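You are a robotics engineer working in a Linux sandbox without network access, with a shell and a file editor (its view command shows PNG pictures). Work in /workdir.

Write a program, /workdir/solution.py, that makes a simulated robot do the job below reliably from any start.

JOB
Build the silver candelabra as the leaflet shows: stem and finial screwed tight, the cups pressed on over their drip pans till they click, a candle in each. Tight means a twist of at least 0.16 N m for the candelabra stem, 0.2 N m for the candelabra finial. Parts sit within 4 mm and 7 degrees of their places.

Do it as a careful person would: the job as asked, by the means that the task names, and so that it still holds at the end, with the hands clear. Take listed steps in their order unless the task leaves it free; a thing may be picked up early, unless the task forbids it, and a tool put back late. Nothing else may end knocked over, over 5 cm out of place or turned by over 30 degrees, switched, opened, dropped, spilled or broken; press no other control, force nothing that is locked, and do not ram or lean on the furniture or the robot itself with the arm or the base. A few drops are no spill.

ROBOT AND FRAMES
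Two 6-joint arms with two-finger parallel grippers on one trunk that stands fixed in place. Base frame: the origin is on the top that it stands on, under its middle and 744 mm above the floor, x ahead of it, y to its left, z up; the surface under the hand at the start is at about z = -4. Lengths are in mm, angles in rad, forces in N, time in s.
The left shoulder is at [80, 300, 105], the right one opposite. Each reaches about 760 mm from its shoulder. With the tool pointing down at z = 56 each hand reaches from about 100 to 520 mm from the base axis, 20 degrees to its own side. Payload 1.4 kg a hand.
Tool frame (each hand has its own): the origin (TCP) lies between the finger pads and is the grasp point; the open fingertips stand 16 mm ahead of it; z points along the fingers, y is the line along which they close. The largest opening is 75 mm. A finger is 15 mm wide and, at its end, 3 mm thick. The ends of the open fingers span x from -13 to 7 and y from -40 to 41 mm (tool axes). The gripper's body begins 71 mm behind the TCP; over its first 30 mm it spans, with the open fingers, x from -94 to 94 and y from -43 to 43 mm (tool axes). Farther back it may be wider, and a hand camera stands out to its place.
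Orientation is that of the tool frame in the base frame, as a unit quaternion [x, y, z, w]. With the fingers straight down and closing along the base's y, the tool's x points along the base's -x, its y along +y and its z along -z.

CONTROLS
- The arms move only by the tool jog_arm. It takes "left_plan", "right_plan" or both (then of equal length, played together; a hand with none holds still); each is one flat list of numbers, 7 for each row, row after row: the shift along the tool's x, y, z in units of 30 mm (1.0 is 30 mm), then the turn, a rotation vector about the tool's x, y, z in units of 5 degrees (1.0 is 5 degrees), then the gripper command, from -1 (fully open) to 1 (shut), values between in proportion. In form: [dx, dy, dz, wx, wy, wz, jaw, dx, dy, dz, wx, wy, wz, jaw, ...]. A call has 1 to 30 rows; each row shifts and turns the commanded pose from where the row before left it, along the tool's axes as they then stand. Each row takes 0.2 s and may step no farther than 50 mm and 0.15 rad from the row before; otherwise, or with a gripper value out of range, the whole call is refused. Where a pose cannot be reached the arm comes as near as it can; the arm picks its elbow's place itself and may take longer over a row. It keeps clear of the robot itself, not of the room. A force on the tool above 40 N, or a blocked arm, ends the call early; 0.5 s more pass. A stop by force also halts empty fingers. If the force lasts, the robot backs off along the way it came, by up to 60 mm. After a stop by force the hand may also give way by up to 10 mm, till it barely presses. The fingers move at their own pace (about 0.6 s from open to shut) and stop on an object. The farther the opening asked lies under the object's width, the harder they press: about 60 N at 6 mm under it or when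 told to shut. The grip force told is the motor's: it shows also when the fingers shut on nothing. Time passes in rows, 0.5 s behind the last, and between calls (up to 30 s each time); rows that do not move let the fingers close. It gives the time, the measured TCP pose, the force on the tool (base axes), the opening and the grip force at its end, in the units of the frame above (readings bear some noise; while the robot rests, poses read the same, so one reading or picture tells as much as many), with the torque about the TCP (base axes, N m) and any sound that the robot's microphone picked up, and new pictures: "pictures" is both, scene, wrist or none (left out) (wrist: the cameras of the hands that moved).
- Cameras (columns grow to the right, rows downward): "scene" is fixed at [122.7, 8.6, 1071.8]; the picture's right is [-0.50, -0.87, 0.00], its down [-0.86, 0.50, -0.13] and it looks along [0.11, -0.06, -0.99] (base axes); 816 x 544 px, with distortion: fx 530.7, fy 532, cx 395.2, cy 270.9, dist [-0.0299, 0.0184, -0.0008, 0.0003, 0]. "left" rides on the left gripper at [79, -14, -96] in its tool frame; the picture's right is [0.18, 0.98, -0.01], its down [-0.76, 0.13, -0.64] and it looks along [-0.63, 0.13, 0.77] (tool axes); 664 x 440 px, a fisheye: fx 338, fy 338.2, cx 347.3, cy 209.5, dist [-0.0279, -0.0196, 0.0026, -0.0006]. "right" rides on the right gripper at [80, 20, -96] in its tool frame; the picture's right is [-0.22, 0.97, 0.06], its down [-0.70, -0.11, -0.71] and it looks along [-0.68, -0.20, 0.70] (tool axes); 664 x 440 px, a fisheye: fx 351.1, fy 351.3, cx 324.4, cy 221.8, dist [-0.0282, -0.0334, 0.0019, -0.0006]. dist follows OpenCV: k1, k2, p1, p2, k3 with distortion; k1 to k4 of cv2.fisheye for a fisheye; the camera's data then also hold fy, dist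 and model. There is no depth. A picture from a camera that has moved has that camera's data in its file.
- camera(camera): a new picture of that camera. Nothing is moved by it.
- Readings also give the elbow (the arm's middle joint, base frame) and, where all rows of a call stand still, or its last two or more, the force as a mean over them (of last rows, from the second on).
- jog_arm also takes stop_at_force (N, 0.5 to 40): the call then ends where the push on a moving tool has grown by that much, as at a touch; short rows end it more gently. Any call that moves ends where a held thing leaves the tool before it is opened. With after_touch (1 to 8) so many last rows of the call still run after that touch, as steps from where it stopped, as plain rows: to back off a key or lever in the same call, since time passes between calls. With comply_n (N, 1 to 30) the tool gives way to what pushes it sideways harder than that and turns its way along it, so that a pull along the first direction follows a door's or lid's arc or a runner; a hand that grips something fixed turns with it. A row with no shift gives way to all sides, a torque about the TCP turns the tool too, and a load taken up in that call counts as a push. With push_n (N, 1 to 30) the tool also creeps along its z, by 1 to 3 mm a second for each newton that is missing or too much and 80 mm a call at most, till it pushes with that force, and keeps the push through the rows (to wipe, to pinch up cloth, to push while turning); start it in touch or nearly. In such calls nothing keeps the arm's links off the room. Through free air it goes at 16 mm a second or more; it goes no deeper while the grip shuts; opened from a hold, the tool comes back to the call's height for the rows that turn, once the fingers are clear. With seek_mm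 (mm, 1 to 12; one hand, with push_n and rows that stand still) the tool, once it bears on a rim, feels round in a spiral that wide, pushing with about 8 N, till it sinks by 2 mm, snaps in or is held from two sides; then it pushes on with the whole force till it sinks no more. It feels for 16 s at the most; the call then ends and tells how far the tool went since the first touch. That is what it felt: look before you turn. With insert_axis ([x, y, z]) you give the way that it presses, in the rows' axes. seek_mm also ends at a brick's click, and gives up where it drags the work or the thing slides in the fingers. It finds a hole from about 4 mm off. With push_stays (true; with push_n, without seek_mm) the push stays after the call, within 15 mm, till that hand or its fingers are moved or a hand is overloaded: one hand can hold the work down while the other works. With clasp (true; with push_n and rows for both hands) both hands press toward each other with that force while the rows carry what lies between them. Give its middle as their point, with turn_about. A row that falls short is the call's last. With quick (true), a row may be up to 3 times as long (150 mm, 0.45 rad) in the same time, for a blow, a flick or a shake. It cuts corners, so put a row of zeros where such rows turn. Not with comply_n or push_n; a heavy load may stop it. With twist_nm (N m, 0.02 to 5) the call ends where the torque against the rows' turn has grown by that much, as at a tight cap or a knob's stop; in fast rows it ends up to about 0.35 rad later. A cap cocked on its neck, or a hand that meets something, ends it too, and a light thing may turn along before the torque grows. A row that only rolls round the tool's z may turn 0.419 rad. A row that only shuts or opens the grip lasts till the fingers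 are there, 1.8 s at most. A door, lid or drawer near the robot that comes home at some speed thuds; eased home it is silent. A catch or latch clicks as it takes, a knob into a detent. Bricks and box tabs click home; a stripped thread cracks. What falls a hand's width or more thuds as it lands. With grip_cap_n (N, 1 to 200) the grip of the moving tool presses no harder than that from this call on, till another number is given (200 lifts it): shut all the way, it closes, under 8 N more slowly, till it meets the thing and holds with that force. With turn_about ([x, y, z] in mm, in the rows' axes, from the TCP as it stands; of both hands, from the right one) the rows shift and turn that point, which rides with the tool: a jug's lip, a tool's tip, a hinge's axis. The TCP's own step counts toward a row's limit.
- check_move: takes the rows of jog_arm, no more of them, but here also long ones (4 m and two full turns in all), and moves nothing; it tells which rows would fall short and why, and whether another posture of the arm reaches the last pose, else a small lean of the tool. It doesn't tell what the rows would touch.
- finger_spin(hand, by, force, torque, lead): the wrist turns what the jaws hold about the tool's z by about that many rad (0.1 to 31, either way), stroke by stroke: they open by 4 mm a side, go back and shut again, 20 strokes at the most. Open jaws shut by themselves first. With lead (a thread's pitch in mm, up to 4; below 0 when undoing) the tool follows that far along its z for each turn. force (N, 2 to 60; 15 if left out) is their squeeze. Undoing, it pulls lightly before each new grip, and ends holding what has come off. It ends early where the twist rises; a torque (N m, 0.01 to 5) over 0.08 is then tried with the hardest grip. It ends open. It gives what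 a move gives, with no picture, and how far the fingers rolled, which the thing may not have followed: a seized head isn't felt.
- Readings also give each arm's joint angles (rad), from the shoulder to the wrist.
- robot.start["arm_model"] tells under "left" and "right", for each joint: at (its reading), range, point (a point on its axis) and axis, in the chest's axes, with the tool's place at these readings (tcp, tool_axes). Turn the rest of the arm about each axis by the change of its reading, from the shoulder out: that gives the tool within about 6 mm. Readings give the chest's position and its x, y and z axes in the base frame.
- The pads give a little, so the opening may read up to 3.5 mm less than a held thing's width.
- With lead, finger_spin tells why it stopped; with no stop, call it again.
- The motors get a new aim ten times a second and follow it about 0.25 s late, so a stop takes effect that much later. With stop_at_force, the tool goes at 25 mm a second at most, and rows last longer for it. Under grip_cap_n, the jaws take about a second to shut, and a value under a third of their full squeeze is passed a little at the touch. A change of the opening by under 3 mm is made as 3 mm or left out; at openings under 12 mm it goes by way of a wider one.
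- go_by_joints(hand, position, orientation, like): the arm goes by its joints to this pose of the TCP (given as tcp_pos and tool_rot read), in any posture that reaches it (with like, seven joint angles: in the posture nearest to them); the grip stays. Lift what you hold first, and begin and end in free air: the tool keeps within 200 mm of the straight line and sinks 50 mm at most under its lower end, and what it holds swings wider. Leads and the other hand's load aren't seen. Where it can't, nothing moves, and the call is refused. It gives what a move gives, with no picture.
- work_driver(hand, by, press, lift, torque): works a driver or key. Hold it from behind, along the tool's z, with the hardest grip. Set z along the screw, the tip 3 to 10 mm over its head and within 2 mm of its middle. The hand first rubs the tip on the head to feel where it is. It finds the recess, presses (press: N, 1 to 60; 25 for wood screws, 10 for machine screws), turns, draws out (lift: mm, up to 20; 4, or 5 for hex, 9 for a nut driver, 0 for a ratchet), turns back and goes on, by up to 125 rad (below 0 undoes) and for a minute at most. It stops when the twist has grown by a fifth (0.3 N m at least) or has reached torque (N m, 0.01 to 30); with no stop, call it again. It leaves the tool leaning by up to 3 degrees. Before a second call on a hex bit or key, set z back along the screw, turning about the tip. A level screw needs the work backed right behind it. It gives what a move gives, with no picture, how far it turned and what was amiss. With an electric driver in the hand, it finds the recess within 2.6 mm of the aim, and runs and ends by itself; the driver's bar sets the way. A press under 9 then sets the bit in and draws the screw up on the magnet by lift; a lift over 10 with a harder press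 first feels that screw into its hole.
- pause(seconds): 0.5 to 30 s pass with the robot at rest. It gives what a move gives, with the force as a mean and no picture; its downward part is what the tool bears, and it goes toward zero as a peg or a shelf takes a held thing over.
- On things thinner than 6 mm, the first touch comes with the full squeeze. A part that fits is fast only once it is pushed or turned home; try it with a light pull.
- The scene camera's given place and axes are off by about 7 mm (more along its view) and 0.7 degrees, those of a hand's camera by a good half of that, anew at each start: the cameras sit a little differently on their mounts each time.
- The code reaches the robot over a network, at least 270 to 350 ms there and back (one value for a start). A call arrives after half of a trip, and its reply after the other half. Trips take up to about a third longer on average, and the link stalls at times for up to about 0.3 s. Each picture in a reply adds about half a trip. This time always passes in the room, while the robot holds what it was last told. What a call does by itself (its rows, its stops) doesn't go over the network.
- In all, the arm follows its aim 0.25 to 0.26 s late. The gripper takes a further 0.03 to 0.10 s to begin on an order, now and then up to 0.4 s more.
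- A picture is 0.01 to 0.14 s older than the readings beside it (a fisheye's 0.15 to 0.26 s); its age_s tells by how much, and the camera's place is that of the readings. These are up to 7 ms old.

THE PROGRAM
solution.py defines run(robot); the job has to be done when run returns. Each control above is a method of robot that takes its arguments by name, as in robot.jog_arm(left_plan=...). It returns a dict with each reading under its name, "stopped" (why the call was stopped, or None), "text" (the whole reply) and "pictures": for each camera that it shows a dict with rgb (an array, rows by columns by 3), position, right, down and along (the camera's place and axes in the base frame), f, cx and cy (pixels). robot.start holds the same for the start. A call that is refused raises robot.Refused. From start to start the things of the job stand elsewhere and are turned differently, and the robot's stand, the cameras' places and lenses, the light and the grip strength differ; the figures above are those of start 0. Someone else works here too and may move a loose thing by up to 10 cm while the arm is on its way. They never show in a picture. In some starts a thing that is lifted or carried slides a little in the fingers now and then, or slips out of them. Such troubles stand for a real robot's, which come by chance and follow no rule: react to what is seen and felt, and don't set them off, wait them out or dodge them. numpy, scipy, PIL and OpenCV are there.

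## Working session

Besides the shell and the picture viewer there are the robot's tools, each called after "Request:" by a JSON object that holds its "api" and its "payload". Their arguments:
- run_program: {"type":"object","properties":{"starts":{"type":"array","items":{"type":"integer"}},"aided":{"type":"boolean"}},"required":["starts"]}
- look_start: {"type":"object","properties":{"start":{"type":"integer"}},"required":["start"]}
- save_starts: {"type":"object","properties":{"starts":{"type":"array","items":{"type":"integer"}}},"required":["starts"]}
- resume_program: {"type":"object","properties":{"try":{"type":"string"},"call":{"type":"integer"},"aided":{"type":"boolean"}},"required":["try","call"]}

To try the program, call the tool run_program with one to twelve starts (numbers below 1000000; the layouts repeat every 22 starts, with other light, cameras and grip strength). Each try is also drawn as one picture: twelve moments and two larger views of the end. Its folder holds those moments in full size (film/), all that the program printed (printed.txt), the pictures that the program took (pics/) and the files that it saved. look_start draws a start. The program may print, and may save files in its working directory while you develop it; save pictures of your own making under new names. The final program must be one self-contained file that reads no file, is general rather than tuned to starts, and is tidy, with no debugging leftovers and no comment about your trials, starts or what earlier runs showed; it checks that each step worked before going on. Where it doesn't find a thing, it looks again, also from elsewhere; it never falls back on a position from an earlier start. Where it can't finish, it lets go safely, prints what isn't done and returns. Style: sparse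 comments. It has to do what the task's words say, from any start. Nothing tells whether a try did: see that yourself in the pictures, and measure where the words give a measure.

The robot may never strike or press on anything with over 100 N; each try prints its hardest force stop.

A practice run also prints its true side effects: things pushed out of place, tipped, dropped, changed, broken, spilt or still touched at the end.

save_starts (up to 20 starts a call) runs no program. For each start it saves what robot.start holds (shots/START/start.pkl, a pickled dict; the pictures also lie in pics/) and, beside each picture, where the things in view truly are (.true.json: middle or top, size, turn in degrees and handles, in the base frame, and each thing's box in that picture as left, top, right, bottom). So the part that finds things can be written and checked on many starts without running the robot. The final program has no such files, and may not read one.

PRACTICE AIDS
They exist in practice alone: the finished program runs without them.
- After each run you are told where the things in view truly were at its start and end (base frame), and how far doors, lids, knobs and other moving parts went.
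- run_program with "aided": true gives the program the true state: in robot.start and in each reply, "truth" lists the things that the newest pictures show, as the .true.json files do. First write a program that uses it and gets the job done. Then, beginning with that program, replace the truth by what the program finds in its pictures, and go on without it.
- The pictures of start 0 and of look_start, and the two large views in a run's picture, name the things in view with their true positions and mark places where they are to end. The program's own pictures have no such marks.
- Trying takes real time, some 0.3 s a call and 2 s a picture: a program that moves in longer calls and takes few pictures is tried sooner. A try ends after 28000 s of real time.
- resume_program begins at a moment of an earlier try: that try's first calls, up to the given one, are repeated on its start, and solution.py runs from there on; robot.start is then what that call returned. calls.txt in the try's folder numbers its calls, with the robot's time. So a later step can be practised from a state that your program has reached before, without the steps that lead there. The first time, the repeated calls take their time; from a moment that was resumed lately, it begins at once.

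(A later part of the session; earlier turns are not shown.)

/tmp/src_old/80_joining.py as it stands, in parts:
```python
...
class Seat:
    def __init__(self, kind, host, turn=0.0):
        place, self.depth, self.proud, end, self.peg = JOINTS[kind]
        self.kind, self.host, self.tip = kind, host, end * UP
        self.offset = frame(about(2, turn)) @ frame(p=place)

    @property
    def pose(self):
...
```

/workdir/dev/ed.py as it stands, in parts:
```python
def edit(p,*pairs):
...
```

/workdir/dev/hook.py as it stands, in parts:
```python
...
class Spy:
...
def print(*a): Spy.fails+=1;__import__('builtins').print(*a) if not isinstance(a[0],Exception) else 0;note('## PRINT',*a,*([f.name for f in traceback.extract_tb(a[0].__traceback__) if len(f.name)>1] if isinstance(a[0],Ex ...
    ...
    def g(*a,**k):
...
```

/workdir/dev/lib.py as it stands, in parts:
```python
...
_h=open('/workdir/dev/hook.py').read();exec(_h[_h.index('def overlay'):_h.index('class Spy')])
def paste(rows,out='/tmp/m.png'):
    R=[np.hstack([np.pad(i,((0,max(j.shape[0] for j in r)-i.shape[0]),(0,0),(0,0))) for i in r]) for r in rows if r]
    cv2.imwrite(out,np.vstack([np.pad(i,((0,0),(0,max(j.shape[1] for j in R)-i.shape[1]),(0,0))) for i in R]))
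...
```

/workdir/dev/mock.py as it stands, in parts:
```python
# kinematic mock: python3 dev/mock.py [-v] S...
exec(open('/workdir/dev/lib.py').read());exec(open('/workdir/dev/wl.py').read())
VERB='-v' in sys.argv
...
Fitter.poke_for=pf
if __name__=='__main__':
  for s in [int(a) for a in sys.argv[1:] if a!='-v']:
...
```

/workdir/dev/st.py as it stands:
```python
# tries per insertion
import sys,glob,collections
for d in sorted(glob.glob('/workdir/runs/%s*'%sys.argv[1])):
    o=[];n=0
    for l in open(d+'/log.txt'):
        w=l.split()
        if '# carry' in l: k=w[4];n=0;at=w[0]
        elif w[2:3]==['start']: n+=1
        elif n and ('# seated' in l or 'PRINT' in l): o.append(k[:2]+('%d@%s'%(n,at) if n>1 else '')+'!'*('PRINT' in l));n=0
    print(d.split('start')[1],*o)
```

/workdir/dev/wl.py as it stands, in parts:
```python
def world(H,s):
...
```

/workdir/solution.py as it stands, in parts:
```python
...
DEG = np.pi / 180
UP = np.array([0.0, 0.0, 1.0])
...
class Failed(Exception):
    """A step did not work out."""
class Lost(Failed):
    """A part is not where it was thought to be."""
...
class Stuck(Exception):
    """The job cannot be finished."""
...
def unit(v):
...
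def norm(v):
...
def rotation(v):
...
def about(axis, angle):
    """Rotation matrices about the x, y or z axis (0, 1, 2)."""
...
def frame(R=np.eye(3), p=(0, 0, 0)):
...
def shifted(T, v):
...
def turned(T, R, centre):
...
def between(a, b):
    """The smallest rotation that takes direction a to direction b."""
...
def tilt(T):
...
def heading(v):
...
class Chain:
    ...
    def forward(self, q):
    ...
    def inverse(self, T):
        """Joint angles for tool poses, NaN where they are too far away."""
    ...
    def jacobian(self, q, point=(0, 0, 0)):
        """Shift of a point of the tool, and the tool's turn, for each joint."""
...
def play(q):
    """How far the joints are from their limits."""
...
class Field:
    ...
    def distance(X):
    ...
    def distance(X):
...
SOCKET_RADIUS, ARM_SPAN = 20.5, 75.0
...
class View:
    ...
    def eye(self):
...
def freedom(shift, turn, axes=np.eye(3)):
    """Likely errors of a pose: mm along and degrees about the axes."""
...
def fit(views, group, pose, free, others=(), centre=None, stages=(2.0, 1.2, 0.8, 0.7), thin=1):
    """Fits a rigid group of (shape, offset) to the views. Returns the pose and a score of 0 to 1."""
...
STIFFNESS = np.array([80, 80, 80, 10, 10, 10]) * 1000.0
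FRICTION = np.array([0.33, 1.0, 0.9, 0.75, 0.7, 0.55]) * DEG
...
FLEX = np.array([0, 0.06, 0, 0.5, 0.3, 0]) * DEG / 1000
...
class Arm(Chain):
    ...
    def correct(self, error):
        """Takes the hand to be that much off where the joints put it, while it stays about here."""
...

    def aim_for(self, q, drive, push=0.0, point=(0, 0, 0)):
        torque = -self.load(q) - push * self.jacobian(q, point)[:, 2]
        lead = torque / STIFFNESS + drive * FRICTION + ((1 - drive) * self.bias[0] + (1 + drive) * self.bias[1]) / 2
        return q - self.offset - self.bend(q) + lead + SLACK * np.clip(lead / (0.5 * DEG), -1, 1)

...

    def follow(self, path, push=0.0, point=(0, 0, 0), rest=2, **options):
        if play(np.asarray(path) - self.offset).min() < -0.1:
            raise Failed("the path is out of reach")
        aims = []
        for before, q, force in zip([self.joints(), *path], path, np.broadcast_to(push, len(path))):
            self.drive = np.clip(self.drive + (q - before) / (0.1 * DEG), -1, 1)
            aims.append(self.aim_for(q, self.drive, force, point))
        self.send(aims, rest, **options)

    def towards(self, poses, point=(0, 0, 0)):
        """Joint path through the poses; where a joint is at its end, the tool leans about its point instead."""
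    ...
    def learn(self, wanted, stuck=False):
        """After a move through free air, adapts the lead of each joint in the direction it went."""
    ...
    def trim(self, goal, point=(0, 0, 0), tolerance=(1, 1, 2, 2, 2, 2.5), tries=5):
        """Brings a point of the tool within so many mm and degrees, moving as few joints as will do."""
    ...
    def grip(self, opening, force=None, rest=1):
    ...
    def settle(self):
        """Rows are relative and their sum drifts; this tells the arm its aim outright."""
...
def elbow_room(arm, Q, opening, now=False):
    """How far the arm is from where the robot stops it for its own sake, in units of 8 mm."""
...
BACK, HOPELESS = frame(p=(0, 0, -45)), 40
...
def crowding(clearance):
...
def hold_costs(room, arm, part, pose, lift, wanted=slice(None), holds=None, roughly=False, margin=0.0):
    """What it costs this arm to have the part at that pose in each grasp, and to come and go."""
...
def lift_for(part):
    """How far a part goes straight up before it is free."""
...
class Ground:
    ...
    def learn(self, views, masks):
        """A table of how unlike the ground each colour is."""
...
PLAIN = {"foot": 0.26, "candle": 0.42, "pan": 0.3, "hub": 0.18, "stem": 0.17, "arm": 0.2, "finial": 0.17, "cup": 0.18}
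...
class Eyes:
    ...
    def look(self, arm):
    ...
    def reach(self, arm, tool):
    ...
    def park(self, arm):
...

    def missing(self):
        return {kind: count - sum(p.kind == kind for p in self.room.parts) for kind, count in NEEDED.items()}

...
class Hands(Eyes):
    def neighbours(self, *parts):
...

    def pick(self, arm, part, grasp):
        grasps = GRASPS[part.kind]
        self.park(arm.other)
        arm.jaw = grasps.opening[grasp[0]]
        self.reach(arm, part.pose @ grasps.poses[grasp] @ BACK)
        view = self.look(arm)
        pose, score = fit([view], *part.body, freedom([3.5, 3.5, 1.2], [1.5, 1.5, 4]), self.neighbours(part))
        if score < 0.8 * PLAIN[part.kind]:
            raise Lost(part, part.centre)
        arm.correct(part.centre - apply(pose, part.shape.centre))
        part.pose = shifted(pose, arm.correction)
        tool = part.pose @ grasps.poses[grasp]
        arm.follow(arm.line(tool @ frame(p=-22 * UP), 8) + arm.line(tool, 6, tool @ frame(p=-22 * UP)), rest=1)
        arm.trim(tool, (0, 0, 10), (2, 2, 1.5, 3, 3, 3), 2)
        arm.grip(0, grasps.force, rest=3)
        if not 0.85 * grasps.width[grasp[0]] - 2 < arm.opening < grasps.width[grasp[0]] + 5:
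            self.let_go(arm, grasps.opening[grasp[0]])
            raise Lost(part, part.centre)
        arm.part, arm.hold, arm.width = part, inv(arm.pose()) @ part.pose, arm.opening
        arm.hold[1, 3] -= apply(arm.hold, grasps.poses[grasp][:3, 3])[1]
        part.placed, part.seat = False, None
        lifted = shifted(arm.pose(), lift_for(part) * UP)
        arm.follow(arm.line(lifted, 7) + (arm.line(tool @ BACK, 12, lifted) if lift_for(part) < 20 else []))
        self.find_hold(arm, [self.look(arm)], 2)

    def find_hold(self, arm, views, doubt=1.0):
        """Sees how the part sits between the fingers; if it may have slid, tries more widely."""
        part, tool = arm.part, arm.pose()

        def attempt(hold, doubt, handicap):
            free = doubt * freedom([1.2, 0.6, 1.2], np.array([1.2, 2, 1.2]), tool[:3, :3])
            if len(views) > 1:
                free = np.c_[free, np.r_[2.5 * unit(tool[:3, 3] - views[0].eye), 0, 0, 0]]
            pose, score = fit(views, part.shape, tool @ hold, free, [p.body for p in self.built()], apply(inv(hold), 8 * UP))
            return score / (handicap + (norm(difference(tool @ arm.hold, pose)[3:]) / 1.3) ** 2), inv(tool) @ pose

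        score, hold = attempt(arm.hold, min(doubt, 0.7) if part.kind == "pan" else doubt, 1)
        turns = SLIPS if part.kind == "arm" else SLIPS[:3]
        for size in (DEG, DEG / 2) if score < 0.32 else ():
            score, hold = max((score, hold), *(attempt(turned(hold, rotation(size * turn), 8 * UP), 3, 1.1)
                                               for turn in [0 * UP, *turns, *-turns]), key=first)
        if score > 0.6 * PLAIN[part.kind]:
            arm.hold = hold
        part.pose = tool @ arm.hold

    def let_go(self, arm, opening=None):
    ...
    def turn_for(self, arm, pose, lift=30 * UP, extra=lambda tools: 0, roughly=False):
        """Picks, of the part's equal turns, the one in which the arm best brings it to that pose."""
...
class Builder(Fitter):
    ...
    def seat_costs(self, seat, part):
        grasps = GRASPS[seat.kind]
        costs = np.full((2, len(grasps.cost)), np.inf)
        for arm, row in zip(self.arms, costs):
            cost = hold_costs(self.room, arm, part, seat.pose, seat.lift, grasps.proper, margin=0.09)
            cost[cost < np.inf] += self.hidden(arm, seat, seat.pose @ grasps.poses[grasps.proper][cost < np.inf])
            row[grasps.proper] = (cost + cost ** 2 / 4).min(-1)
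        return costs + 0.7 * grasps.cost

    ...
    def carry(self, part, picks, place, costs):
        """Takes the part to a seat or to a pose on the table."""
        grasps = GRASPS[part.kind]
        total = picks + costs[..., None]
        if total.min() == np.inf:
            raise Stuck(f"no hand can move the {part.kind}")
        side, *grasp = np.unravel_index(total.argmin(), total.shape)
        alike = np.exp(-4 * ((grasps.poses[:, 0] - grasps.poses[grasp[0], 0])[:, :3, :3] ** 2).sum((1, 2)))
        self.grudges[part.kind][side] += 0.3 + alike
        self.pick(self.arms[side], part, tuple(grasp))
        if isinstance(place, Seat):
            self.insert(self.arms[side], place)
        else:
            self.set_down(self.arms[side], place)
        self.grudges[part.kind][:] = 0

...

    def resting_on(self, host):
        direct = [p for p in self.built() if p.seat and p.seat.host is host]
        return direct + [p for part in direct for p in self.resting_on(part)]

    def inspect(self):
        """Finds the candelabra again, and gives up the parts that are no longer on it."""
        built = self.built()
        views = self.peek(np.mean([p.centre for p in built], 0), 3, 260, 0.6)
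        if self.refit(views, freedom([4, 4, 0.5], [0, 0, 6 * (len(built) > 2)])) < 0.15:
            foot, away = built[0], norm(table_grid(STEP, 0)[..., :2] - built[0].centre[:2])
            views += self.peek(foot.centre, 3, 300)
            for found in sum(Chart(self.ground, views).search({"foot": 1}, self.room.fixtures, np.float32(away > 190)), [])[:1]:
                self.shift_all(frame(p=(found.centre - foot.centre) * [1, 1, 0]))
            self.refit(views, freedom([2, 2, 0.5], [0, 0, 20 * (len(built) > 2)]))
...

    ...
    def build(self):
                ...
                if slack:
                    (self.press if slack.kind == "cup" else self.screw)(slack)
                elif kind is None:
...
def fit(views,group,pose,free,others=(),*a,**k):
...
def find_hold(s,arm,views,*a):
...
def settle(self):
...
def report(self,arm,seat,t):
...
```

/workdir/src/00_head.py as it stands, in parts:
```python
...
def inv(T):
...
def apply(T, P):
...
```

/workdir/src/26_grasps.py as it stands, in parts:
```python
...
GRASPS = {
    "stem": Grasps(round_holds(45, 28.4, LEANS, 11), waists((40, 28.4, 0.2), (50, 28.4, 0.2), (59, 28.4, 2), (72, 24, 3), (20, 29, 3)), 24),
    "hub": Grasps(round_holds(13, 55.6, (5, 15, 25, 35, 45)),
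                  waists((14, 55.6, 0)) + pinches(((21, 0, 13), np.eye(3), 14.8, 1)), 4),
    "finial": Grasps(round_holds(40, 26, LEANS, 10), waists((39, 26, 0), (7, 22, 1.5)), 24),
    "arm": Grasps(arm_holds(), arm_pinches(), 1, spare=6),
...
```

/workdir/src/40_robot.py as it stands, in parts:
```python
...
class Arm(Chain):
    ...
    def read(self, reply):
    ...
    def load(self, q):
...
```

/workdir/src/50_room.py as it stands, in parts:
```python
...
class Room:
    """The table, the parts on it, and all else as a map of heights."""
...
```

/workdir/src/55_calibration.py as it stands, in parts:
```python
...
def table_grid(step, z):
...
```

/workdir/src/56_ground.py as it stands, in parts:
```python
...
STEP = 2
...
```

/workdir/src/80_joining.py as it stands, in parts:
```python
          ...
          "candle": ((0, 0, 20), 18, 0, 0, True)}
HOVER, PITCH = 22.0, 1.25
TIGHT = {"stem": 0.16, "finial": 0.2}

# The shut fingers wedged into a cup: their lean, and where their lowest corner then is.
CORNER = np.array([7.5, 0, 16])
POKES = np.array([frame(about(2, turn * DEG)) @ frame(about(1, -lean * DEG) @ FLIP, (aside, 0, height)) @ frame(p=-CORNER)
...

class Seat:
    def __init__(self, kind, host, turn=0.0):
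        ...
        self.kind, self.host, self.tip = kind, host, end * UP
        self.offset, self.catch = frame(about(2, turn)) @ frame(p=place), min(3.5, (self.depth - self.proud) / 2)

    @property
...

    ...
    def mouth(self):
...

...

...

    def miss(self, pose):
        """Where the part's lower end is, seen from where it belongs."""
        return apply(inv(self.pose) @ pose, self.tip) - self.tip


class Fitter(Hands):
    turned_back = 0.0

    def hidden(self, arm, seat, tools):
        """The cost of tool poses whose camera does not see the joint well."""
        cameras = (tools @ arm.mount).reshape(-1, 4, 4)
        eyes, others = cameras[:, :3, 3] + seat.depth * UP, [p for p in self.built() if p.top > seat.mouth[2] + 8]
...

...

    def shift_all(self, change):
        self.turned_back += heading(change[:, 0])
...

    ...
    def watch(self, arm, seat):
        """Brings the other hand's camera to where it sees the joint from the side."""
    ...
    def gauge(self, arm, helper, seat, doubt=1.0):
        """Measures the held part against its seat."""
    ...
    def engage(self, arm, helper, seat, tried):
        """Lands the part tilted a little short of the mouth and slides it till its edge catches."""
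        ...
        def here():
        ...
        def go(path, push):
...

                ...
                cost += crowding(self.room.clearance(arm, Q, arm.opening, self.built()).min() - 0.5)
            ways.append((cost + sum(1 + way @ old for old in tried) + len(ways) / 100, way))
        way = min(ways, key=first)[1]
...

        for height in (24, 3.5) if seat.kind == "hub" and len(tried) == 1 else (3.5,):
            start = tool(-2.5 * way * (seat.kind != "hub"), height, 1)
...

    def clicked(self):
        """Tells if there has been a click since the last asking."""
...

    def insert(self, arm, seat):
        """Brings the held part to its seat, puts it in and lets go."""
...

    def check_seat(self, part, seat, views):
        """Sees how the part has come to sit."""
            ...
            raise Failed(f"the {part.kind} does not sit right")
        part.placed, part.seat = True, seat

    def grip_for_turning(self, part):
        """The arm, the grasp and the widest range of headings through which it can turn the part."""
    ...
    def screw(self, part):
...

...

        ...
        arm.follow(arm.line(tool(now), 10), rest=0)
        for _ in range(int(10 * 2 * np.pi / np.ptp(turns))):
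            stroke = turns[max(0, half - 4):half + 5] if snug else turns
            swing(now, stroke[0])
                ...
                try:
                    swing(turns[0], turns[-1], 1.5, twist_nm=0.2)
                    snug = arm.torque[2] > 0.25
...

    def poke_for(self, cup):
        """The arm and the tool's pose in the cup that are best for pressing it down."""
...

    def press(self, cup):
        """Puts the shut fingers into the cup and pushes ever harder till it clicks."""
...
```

```bash
cd /workdir && export OMP_NUM_THREADS=1; cat > dev/sk.py <<'E'
# how deep held arms sit in the fingers (two-view holds)
exec(open('/workdir/dev/lib.py').read())
C=np.array([(0, 4), (3, 16.6), (11, 22.8), (22, 20.8), (30.6, 9.2), (42.2, -5), (55.8, -9.1),(68.4, -4.1), (75, 5.6)]);C=np.vstack([np.linspace(a,b,30) for a,b in zip(C,C[1:])]);C=np.insert(C,1,0,1)
poly=np.float32([(7.5,16),(-6,16),(-13,5),(-18,-2),(-32,-15),(7.5,-15)])
def depth(h):
    P=apply(h,C);P=P[np.abs(P[:,1])<2];d=np.array([cv2.pointPolygonTest(poly,(float(x),float(z)),True) for x,_,z in P]+[-9]);return '%.1f'%d.max()
for D in sorted(glob.glob('/workdir/runs/%s*'%sys.argv[1])):
    o=[];k=None
    for l in open(D+'/log.txt'):
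        w=l.split()
        if '# carry' in l: k=int(l.split(']')[1].split()[1]) if w[4]=='arm' and int(float(l.split(']')[0].split()[-1]))<25 else None
        elif k is not None and w[2:3]==['hold']: n=int(w[0])
        elif k is not None and w[2:3]==['start']:
            v=pickle.load(open(D+'/v%04d.pkl'%(n-1),'rb'));o.append('%d:%s>%s'%(n,depth(inv(GRASPS['arm'].poses[k,0])),depth(v['hold'])));k=None
    print(D.split('start')[1],*o)
E
python3 dev/sk.py 032; cat src/20_shapes.py | sed -n 1,400p | grep -n "def \|class " | tr '\n' ' '; grep -n -A22 "^def resting" src/58_search.py src/56_ground.py | cut -d- -f3- | cut -c1-150; grep -n "^RESTS\|^PLAIN\|^NEEDED" -A1 src/5*.py | cut -c1-220
```

```text
22 597:2.5>1.6 670:3.5>1.5 731:5.0>4.6 780:4.8>3.5 893:2.8>3.5
25 456:3.9>1.8 496:5.0>6.2 585:4.9>2.3 640:2.4>2.4
26 443:5.0>4.1 755:5.0>5.6 1345:4.8>3.8 1373:4.4>4.6 1405:5.0>3.7
28 456:5.0>3.6
30 434:3.2>2.4 469:3.1>4.7 546:4.4>5.8 619:3.5>2.2
33 397:5.0>4.3 484:3.9>2.8 521:4.9>3.5 573:4.8>6.5 689:5.0>3.0
36 465:5.5>1.7 536:5.0>5.0 626:5.0>4.3 688:2.4>2.0 749:3.1>0.6
37 440:5.5>0.2 494:4.5>3.7 542:5.0>5.4 647:5.0>3.3
5:class Field: 9:    def __init__(self, loops, closed=True): 22:    def __call__(self, a, b): 28:def along(a, b, step): 33:def columns(*parts): 41:def lathe(profile, x=0.0, y=0.0, step=1.5): 59:def prism(loops, low, high, step=1.5): 73:    def distance(X): 78:def slab(length, y0, y1, low, high): 82:    def distance(X): 88:def tube(path, radius, step=1.5): 97:def square(half, x=0.0): 101:def arc(radius, start, end, count): 106:class Shape: 107:    def __init__(self, *solids): 120:    def distance(self, X): 123:    def hides(self, P, eye, slack=-0.35): 134:    def edges(self, eye, thin=1): src/58_search.py:15:def resting(kind):
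    """The poses in which a part can rest over the origin, and the map cells that its bulk covers in each."""
    shape, poses = SHAPES[kind], []
    for angle in RESTS[kind]:
        count = 9 if kind == "hub" else int(shape.radius) if angle % 180 or kind == "arm" else 1
        R = about(2, np.arange(count) * 2 * np.pi / (36 if kind == "hub" else count)) @ about(0, angle * DEG)
        poses += list(frame(R, -(R @ shape.centre) * [1, 1, 0] - (shape.skin @ R[0, 2]).min() * UP))
    bulk = shape.sparse[np.linspace(0, len(shape.sparse) - 1, 40).astype(int)]
    return np.array(poses), np.round(apply(np.array(poses), bulk * (1 if kind == "arm" else [0.7, 0.7, 1]))[..., :2] / STEP).astype(int)


@functools.lru_cache(3000)
def outline(kind, direction):
    shape = SHAPES[kind]
    P, T, w = shape.edges(shape.centre + 350 * unit(direction), 2)
    some = np.linspace(0, len(P) - 1, min(len(P), 90)).astype(int)
    return np.float32([P[some], P[some] + T[some]]), np.float32(w[some] / w[some].sum())


class Glimpse:
    """A view's edges around a point, sorted by direction, so that outlines can be slid over them."""

    def __init__(self, view, centre):
src/58_search.py:5:NEEDED = {"foot": 1, "candle": 4, "pan": 4, "hub": 1, "stem": 1, "arm": 4, "finial": 1, "cup": 4}
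src/58_search.py:6:PLAIN = {"foot": 0.26, "candle": 0.42, "pan": 0.3, "hub": 0.18, "stem": 0.17, "arm": 0.2, "finial": 0.17, "cup": 0.18}
src/58_search.py:7:RESTS = {"foot": [0], "candle": [0, 90], "pan": [0, 180], "hub": [0], "stem": [0, 94], "arm": [0, 80, 100, -80, -100],
src/58_search.py-8-         "finial": [0, 87], "cup": [0, 77, 97, 180]}
```

```bash
cd /workdir && export OMP_NUM_THREADS=1
cat > dev/top.py <<'E'
exec(open('/workdir/dev/lib.py').read());exec(open('/workdir/dev/wl.py').read())
def plan(H,label='',marks=()):
    R=H.room;k=.42;px=lambda P:np.c_[(450-np.atleast_2d(P)[:,1])*k,(720-np.atleast_2d(P)[:,0])*k].round().astype(np.int32)
    im=np.full((int(780*k),int(1150*k),3),90,np.uint8);g=table_grid(STEP,0)
    for m,c in((H.ground.top,(200,225,240)),(np.kron(R.heights>0,np.ones((4,4),bool)),(150,150,150))):
        p=px(g[m]);p=p[(p>=0).all(1)&(p<im.shape[1::-1]).all(1)];im[p[:,1],p[:,0]]=c
    col=dict(foot=(0,0,0),arm=(0,0,0),candle=(0,0,255),pan=(0,200,255),cup=(255,0,255),mat=(120,200,120))
    for p in R.fixtures: cv2.fillConvexPoly(im,cv2.convexHull(px(apply(p.pose,p.shape.sparse))),col.get(p.kind,(230,170,130) if 'tray' in p.kind else (60,60,60)))
    for p in R.parts:
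        for q in px(apply(p.pose,p.shape.sparse)): cv2.circle(im,tuple(q.tolist()),1,col.get(p.kind,(0,100,0)),-1)
    for m in marks: cv2.circle(im,tuple(px(m)[0].tolist()),int(70*k),(0,0,255),1)
    cv2.putText(im,str(label),(5,22),0,.8,(255,255,255),2);return im
def load(s):
    H=type('H',(),{})();H.room=Room([]);return world(H,s)
if __name__=='__main__':
    I=[plan(load(int(s)),s) for s in sys.argv[1:]];cv2.imwrite('/tmp/m.png',np.vstack([np.hstack(I[i:i+3]) for i in range(0,len(I),3)]))
E
python3 dev/top.py 9 10 17 20 5 18 1 15 6; grep -E ' T drip|search pan' runs/032_start3[03]/log.txt | tail -3 | cut -c1-150
```

```text
runs/032_start33/log.txt:917 t2135    T drip pan [428.0, -170.0, 173.0] yaw 150.0 tilt 39 d [2.4 2.8 0.1]
runs/032_start33/log.txt:925 t2152    T drip pan [296.0, -169.0, 164.0] yaw -125.0 tilt 2 d [-132.7    0.3   -3. ]
runs/032_start33/log.txt:952 t2212    search pan[ 295 -248]1.6 |
```

View /tmp/m.png

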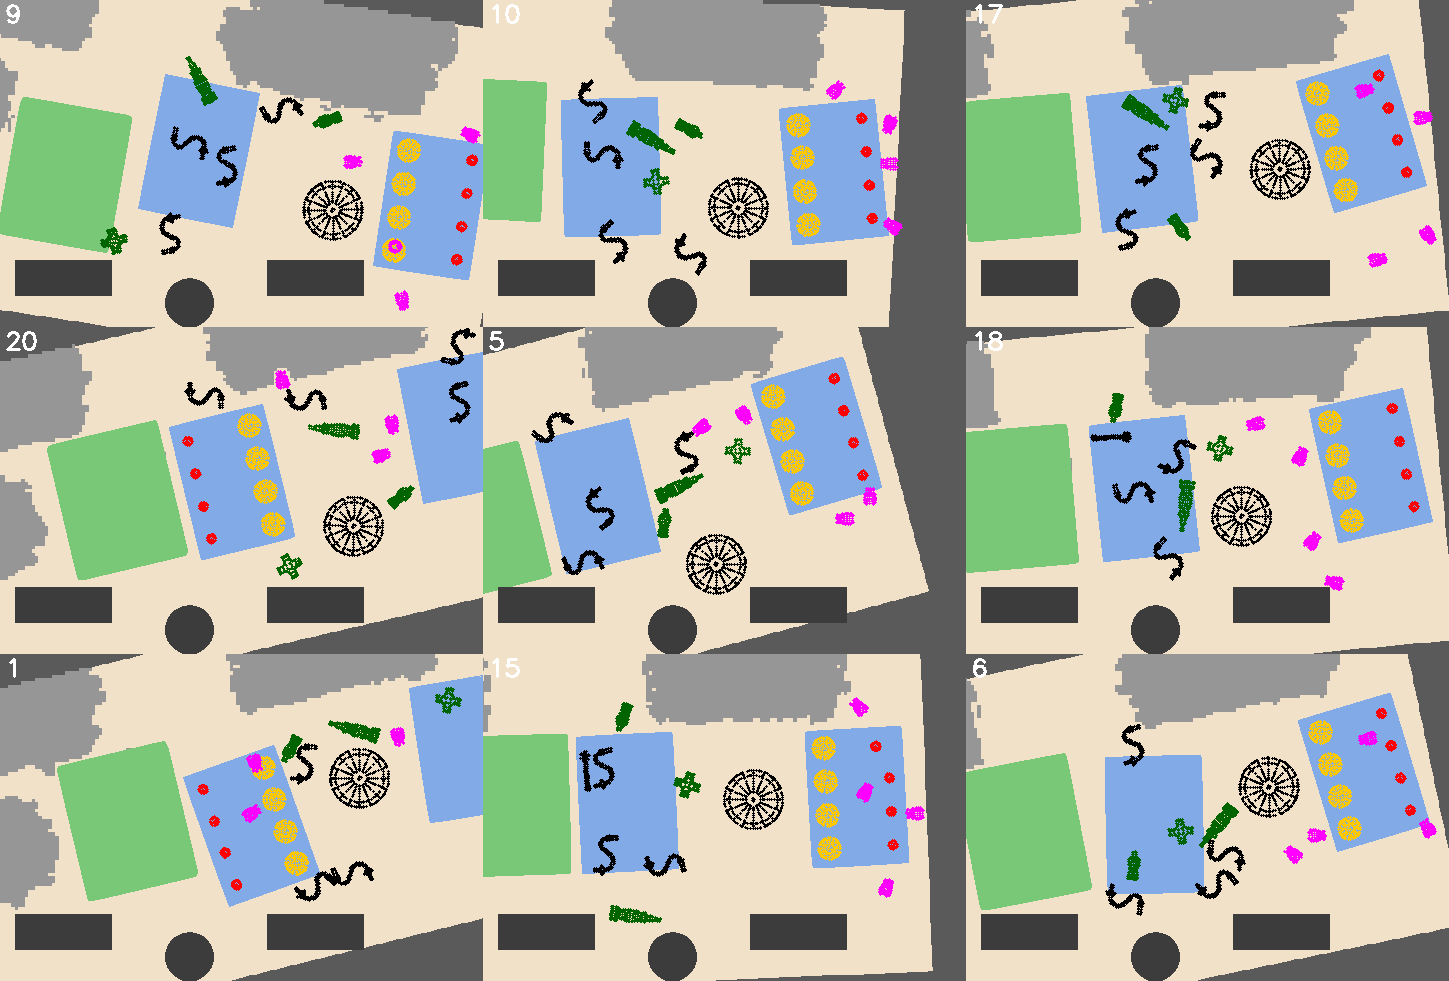

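```bash
cd /workdir && export OMP_NUM_THREADS=1; cat dev/ed.py; cp -r src /tmp/src_032; cat > /tmp/e1.py <<'E'
exec(open('/workdir/dev/ed.py').read())
edit('40',
'''    def aim_for(self, q, drive, push=0.0, point=(0, 0, 0)):
        torque = -self.load(q) - push * self.jacobian(q, point)[:, 2]
        lead = torque / STIFFNESS + drive * FRICTION + ((1 - drive) * self.bias[0] + (1 + drive) * self.bias[1]) / 2
''','''    def aim_for(self, q, drive, force=(0, 0, 0), point=(0, 0, 0)):
        lead = self.jacobian(q, point)[:, :3] @ force * (1 / STIFFNESS + FLEX) - self.load(q) / STIFFNESS
        lead += drive * FRICTION + ((1 - drive) * self.bias[0] + (1 + drive) * self.bias[1]) / 2
''',
'''point=(0, 0, 0), rest=2, **options):
        if play''','''point=(0, 0, 0), rest=2, way=-UP, **options):
        if play''',
'self.aim_for(q, self.drive, force, point))','self.aim_for(q, self.drive, force * way, point))')

edit('70',
('    def pick(self, arm, part, grasp):','    def find_hold('),
'''    def take_hold(self, arm, part, grasp):
        grasps = GRASPS[part.kind]
        self.park(arm.other)
        arm.jaw = grasps.opening[grasp[0]]
        self.reach(arm, part.pose @ grasps.poses[grasp] @ BACK)
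        view = self.look(arm)
        pose, score = fit([view], *part.body, freedom([3.5, 3.5, 1.2], [1.5, 1.5, 4]), self.neighbours(part))
        if score < 0.8 * PLAIN[part.kind]:
            raise Lost(part, part.centre)
        arm.correct(part.centre - apply(pose, part.shape.centre))
        part.pose = shifted(pose, arm.correction)
        # A lying arm is safe in the fingers only if they go down till they touch the table.
        deeper = 2.5 * (part.kind == "arm" and 0.6 < tilt(part.pose) < 2.5)
        tool = part.pose @ grasps.poses[grasp] @ frame(p=deeper * UP)
        arm.follow(arm.line(tool @ frame(p=-22 * UP), 8) + arm.line(tool, 6, tool @ frame(p=-22 * UP)), rest=1)
        arm.trim(tool, (0, 0, 10), (2, 2, 1.5, 3, 3, 3), 2)
        arm.grip(0, grasps.force, rest=3)
        if not 0.85 * grasps.width[grasp[0]] - 2 < arm.opening < grasps.width[grasp[0]] + 5:
            self.let_go(arm, grasps.opening[grasp[0]])
            raise Lost(part, part.centre)
        arm.part, arm.hold, arm.width = part, inv(arm.pose()) @ part.pose, arm.opening
        arm.hold[1, 3] -= apply(arm.hold, grasps.poses[grasp][:3, 3])[1]

    def pick(self, arm, part, grasp):
        self.take_hold(arm, part, grasp)
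        part.placed, part.seat, tool = False, None, arm.pose()
        lifted = shifted(tool, lift_for(part) * UP)
        arm.follow(arm.line(lifted, 7) + (arm.line(tool @ BACK, 12, lifted) if lift_for(part) < 20 else []))
        self.find_hold(arm, [self.look(arm)], 2)

''',
'''    def missing(self):''','''    def resting_on(self, host):
        direct = [p for p in self.built() if p.seat and p.seat.host is host]
        return direct + [p for part in direct for p in self.resting_on(part)]

    def missing(self):''')
edit('90',('    def resting_on(self, host):','    def inspect('),'')

edit('80',
('# The shut fingers wedged','class Seat:'),'\n',
'TIGHT = {"stem": 0.16, "finial": 0.2}\n\n\n','TIGHT = {"stem": 0.16, "finial": 0.2}\n\n\n',
'HOVER, PITCH = 22.0, 1.25','HOVER, PITCH, DROOP, HARDEST_PRESS = 22.0, 1.25, 2.2 * DEG, 32',
'''        self.offset, self.catch = frame(about(2, turn)) @ frame(p=place), min(3.5, (self.depth - self.proud) / 2)
''','''        self.offset = frame(about(2, turn)) @ frame(p=place)
        self.catch = 9 if kind == "pan" else min(3.5, (self.depth - self.proud) / 2)
''',
'''        return apply(inv(self.pose) @ pose, self.tip) - self.tip
''','''        return apply(inv(self.pose) @ pose, self.tip) - self.tip

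    def settled(self, pose):
        """The nearest pose that a part in this seat can have."""
        own = inv(self.pose) @ pose
        if self.kind == "arm":
            return self.pose @ frame(about(2, heading(apply(own, (ARM_SPAN, 0, 15)))) @ about(1, DROOP))
        return self.pose @ frame(about(2, heading(own[:, 0])), np.clip(own[2, 3], 0, self.proud) * UP)
''',
('    def hidden(self, arm, seat, tools):','    def shift_all('),
'''    def awkwardness(self, arm, seat, tools):
        """The cost of tool poses whose camera does not see the joint well, or that cannot press a cup home."""
        shape, tools = tools.shape[:-2], tools.reshape(-1, 4, 4)
        eyes, others = apply(tools, arm.mount[:3, 3]) + seat.depth * UP, [p for p in self.built() if p.top > seat.mouth[2] + 8]
        line = seat.mouth + (eyes - seat.mouth)[:, None] * np.linspace(0.08, 0.8, 12)[:, None]
        gap = self.room.distance(line, 10, [p for p in others if p is not seat.host]).min(1)
        cost = np.clip((6 - gap) / 3, 0, 3) + 3 * np.maximum(-unit(eyes - seat.mouth)[:, 2] - 0.1, 0)
        for k, q in enumerate(arm.inverse(tools)) if seat.kind == "cup" else ():
            if play(q) > 0:
                aim = arm.aim_for(q, np.zeros(6), -HARDEST_PRESS * UP)
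                unfit = not np.abs(arm.inverse(arm.forward(aim)) - aim).max() < 1e-3
                cost[k] += min(crowding(elbow_room(arm, aim[None], 27)[0]), 5) + 5 * unfit + 20 * max(-play(aim), 0) + 3 * norm((aim - q)[4:])
        return cost.reshape(shape)

    def anchor(self, views, seat, doubt=1.0, others=()):
        """Corrects where the views' hands are thought to be by where they see the seat. Returns the views that see it."""
        built = self.built()
        near = [p for p in built if p is seat.host or p.shape.distance(apply(inv(p.pose), [seat.mouth]))[0] < 20]
        groups = [[p, *self.resting_on(p)] for p in built if p.kind == "arm"]

        def match(views, group, free, centre, start=np.eye(4)):
            hiding = [*others, *(p.body for p in built if p not in group)]
            return fit(views, [p.body for p in group], start, free, hiding, centre, thin=1 + len(group) // 4)

        def align(view, group, shift, point, yaw=0.0):
            free = np.c_[freedom([shift, shift, shift / 2], 0.3, between(UP, unit(point - view.eye))), freedom(0, [0, 0, yaw])]
            change, score = match([view], group, free, point)
            if score > 0.12:
                view.pose = shifted(view.pose, point - apply(change, point))
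                view.arm.correct(point - apply(change, point))
            return score

        def swivel(group, starts):
            middle, free = group[0].pose[:3, 3], freedom(0.8, [0.4, 0.4, 2.5])
            tries = [match(views, group, free, middle, turned(np.eye(4), about(2, start * DEG), middle)) for start in starts]
            score, turn = max((score / (1 + abs(start) / 60), heading(change[:, 0])) for start, (change, score) in zip(starts, tries))
            return turned(np.eye(4), about(2, turn * (abs(turn) > DEG and score > 0.14)), middle)

        for view in views:
            align(view, built, 3 * doubt, np.r_[built[0].pose[:2, 3], seat.mouth[2]], 2.5 * bool(groups))
        if groups:
            self.shift_all(swivel(built, [0]))
        for group in groups:
            if seat.host in group:
                change = swivel(group, [0, -6, 6])
                for part in group:
                    part.pose = change @ part.pose
        return [view for view in views if align(view, near, 1.5, seat.mouth) > 0.14]

''',
'''            ways.append((cost + sum(1 + way @ old for old in tried) + len(ways) / 100, way))''',
'''            ways.append((cost + sum((way @ old + 0.2) ** 2 for old in tried) + len(ways) / 100, way))''',
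('''        for height in (24, 3.5) if seat.kind''','''    def clicked(self):'''),
'''        short, push = -(2.2 + 0.3 * len(tried)), 1.3 + 0.5 * len(tried)
        for height in (24, 3.5) if seat.kind == "hub" and len(tried) == 1 else (3.5,):
            start = tool(short * way * (seat.kind != "hub"), height, 1)
            path = arm.line(start, 5, point=tip())
            arm.follow(path)
            arm.learn(path[-1])
            arm.trim(start, tip(), (2, 2, 2, 3, 3, 3), 2)
        self.gauge(arm, helper, seat, 0.6)
        arm.trim(tool(short * way, 3, 1), tip())
        self.report(arm, seat, "start")
        for depth in (2, 4, 6):
            go([tool(short * way, h, 1) for h in np.linspace(here()[2], -depth, 5)[1:]], [0, 0, 0.5, 1.2])
            if here()[2] < 0.7:
                break
        self.report(arm, seat, "landed")
        level = min(1 - depth, here()[2])
        for steps in (np.linspace(short, 1.5, 5), (2.5, 3.5), (4.5, 5.5), (6.5, 7.5)):
            if here()[2] < -max(seat.catch, 3.5) or here() @ way > 1 + len(tried) / 2:
                break
            go([tool(s * way, level, 1) for s in steps], push)
            self.report(arm, seat, "slid")
        aside, height = here() * [1, 1, 0], here()[2]
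        aside *= min(1, 3 / norm(aside))
        go([tool(aside + 2 * (1 - t) * way, height - 1 - 3 * t, 1 - t) for t in np.linspace(0, 1, 7)[1:]], push + 0.2)
        self.report(arm, seat, "upright")
        return here()[2] < -min(2.8, seat.catch) and norm(here()[:2]) < 9

    def rock(self, arm, seat, place, step, angle, push):
        """Pushes the part from that place on by a step, while it circles about its lower end."""
        t, tip = np.linspace(0, 1, 13 if angle else 5)[1:, None], apply(arm.hold, seat.tip)
        circle = np.c_[np.cos(3 * np.pi * t), np.sin(3 * np.pi * t), 0 * t] * np.minimum(1, 7.5 * t * (1 - t))
        poses = frame(rotation(circle * angle * DEG), seat.tip + place - step * t * UP) @ frame(p=-seat.tip)
        arm.follow(arm.towards(seat.pose @ poses @ inv(arm.hold), tip), np.interp(t[:, 0], [0, 0.5], np.resize(push, 2)), tip, 1)

    def sink(self, arm, seat, push):
        """Pushes the engaged part down, rocking it where it sticks. Returns how high it stays."""
        rocking, miss = 0, seat.miss(arm.pose() @ arm.hold)
        for _ in range(12):
            before = miss[2]
            self.rock(arm, seat, miss, np.clip(before - seat.proud + 1, 1, 3 if rocking else 7), 2 * rocking, push + rocking)
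            self.report(arm, seat, f"sink {rocking}")
            miss = seat.miss(arm.pose() @ arm.hold)
            rocking = 0 if miss[2] < before - 1.2 else rocking + 1
            if miss[2] < -4 or norm(miss[:2]) > 7 or rocking > 2 * (miss[2] > seat.proud + 1.5 and seat.kind != "pan"):
                break
        return miss[2]

''',
('''    def insert(self, arm, seat):''','''    def check_seat('''),
'''    def send_home(self, arm, helper, seat):
        """Pushes the engaged part down and tells if it is in."""
        for push in (3, 5):
            felt = self.sink(arm, seat, push)
            self.gauge(arm, helper, seat)
            self.report(arm, seat, "seen")
            miss, askew = seat.miss(arm.part.pose), tilt(inv(seat.pose) @ arm.part.pose)
            leeway, height = 5.5 if seat.peg else 11, (felt + 2 * miss[2]) / 3
            if askew > 15 * DEG or norm(miss[:2]) > leeway or miss[2] < -leeway or height > seat.depth - seat.catch:
                return False
            if height < seat.proud + 2.5:
                break
        return height < (seat.depth + seat.proud) / 2

    def insert(self, arm, seat, expected):
        """Brings the held part to its seat, puts it in and lets go."""
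        part, tried = arm.part, []

        def check_hold(cost):
            if cost > min(expected + 4 + 3 * part.moves, 25):
                raise Failed(f"the {part.kind} sits badly in the fingers")

        arm.correct(-arm.correction)
        check_hold(self.turn_for(arm, seat.pose, seat.lift, functools.partial(self.awkwardness, arm, seat)))
        self.reach(arm, shifted(seat.pose, seat.lift) @ inv(arm.hold))
        helper = self.watch(arm, seat)
        self.clicked()
        self.gauge(arm, helper, seat)
        for _ in range(6):
            check_hold(hold_costs(self.room, arm, part, seat.pose, seat.lift, holds=inv(arm.hold)[None, None]).min() - 2)
            if self.engage(arm, helper, seat, tried) and self.send_home(arm, helper, seat):
                break
            arm.follow(arm.line(shifted(arm.pose(), (seat.depth + 6 - seat.miss(arm.pose() @ arm.hold)[2]) * UP), 4), rest=0)
        else:
            raise Failed(f"the {part.kind} does not go in")
        if part.kind == "cup":
            part.fast, helper = self.clicked() or self.press(arm, seat), None
        self.let_go(arm)
        self.check_seat(part, seat, [self.look(a) for a in (arm, helper) if a])

''',
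'''        part.placed, part.seat = True, seat

    def grip_for''','''        part.placed, part.seat, part.pose = True, seat, seat.settled(part.pose)

    def grip_for''',
'''        for _ in range(int(10 * 2 * np.pi / np.ptp(turns))):
''','''        for _ in range(int(10 * 2 * np.pi / np.ptp(turns)) + 5):
''',
'twist_nm=0.2)','twist_nm=min(0.22 + 0.04 * len(twists), 0.34))',
('''    def poke_for(self, cup):''',None),
'''    def press(self, arm, seat):
        """Pushes the held cup down ever harder. Tells if it clicked."""
        self.park(arm.other)
        place, force, done = seat.miss(arm.pose() @ arm.hold), 4, False
        arm.part.presses += 1
        try:
            while not done and force < HARDEST_PRESS and arm.opening > arm.width - 3:
                self.rock(arm, seat, place + force * np.array([0.08, 0, -0.17]), 1, 2 * (force > 10), (force, force + 4))
                force, done = force + 4, self.clicked()
                self.report(arm, seat, f"press {force}")
            self.rock(arm, seat, place, 0, 0, (force, force / 2))
            self.rock(arm, seat, place, 0, 0, (force / 2, 1))
        except Lost:
            raise
        except Failed:
            arm.settle()
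        return done or self.clicked()

    def press_again(self, cup):
        grasps, seat, options = GRASPS["cup"], cup.seat, []
        for arm in self.arms:
            cost = hold_costs(self.room, arm, cup, cup.pose, 0 * UP, grasps.proper)
            cost += self.awkwardness(arm, seat, cup.pose @ grasps.poses[grasps.proper]) + cup.presses * self.room.rng.random(cost.shape)
            options.append((cost.min(), arm, np.unravel_index(cost.argmin(), cost.shape)))
        cost, arm, grasp = min(options, key=first)
        if cost == np.inf:
            raise Stuck("no hand can press the cup")
        self.take_hold(arm, cup, grasp)
        cup.fast = self.press(arm, seat)
        self.let_go(arm)
        self.check_seat(cup, seat, [self.look(arm)])
''')
edit('90','self.hidden(arm','self.awkwardness(arm','self.insert(self.arms[side], place)','self.insert(self.arms[side], place, costs[side, grasp[0]])','(self.press if','(self.press_again if')
E
python3 /tmp/e1.py && sed -n 1,20p src/80_joining.py | tail -8; cat dev/build.sh; grep -n "RESUME" runs/031_start2*/solution.py | tail -2; head -3 runs/031_start2*/log.txt | cut -c1-150
```

```text
def edit(p,*pairs):
    import glob
    p=glob.glob('/workdir/src/%s*'%p)[0] if '/' not in p else '/workdir/'+p;s=open(p).read()
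    for a,b in zip(pairs[::2],pairs[1::2]):
        if isinstance(a,tuple): i=s.index(a[0]);j=s.index(a[1],i) if a[1] else len(s);s=s[:i]+b+s[j:]
        else: assert a in s,(p,a);s=s.replace(a,b)
    open(p,'w').write(s)
          "candle": ((0, 0, 20), 18, 0, 0, True)}
HOVER, PITCH, DROOP, HARDEST_PRESS = 22.0, 1.25, 2.2 * DEG, 32
TIGHT = {"stem": 0.16, "finial": 0.2}


class Seat:
    def __init__(self, kind, host, turn=0.0):
        place, self.depth, self.proud, end, self.peg = JOINTS[kind]
cd /workdir; cat src/*.py dev/hook.py $(for f in $@; do echo dev/$f.py; done) > solution.py; python3 -c "import runpy;runpy.run_path('solution.py')"
2604:        B,pending=restore(robot,'/workdir/runs/'+RESUME);Spy.n=int(RESUME[-8:-4]);Builder.explore=lambda s:None;Builder.__init__=lambda s,r:s.__dict__.update(B.__dict__);_nk=Builder.next_kind
2611:RESUME='027_start2/s0986.pkl';SEE=1
986 t0 # recover
1003 t2317    peek [ 337.7 -130.5  140. ] [992, 998, 1003]
1003 t2317    refit lrl host12 0.25 [-1.  -1.4  0.1] [0.  0.  1.5]
```

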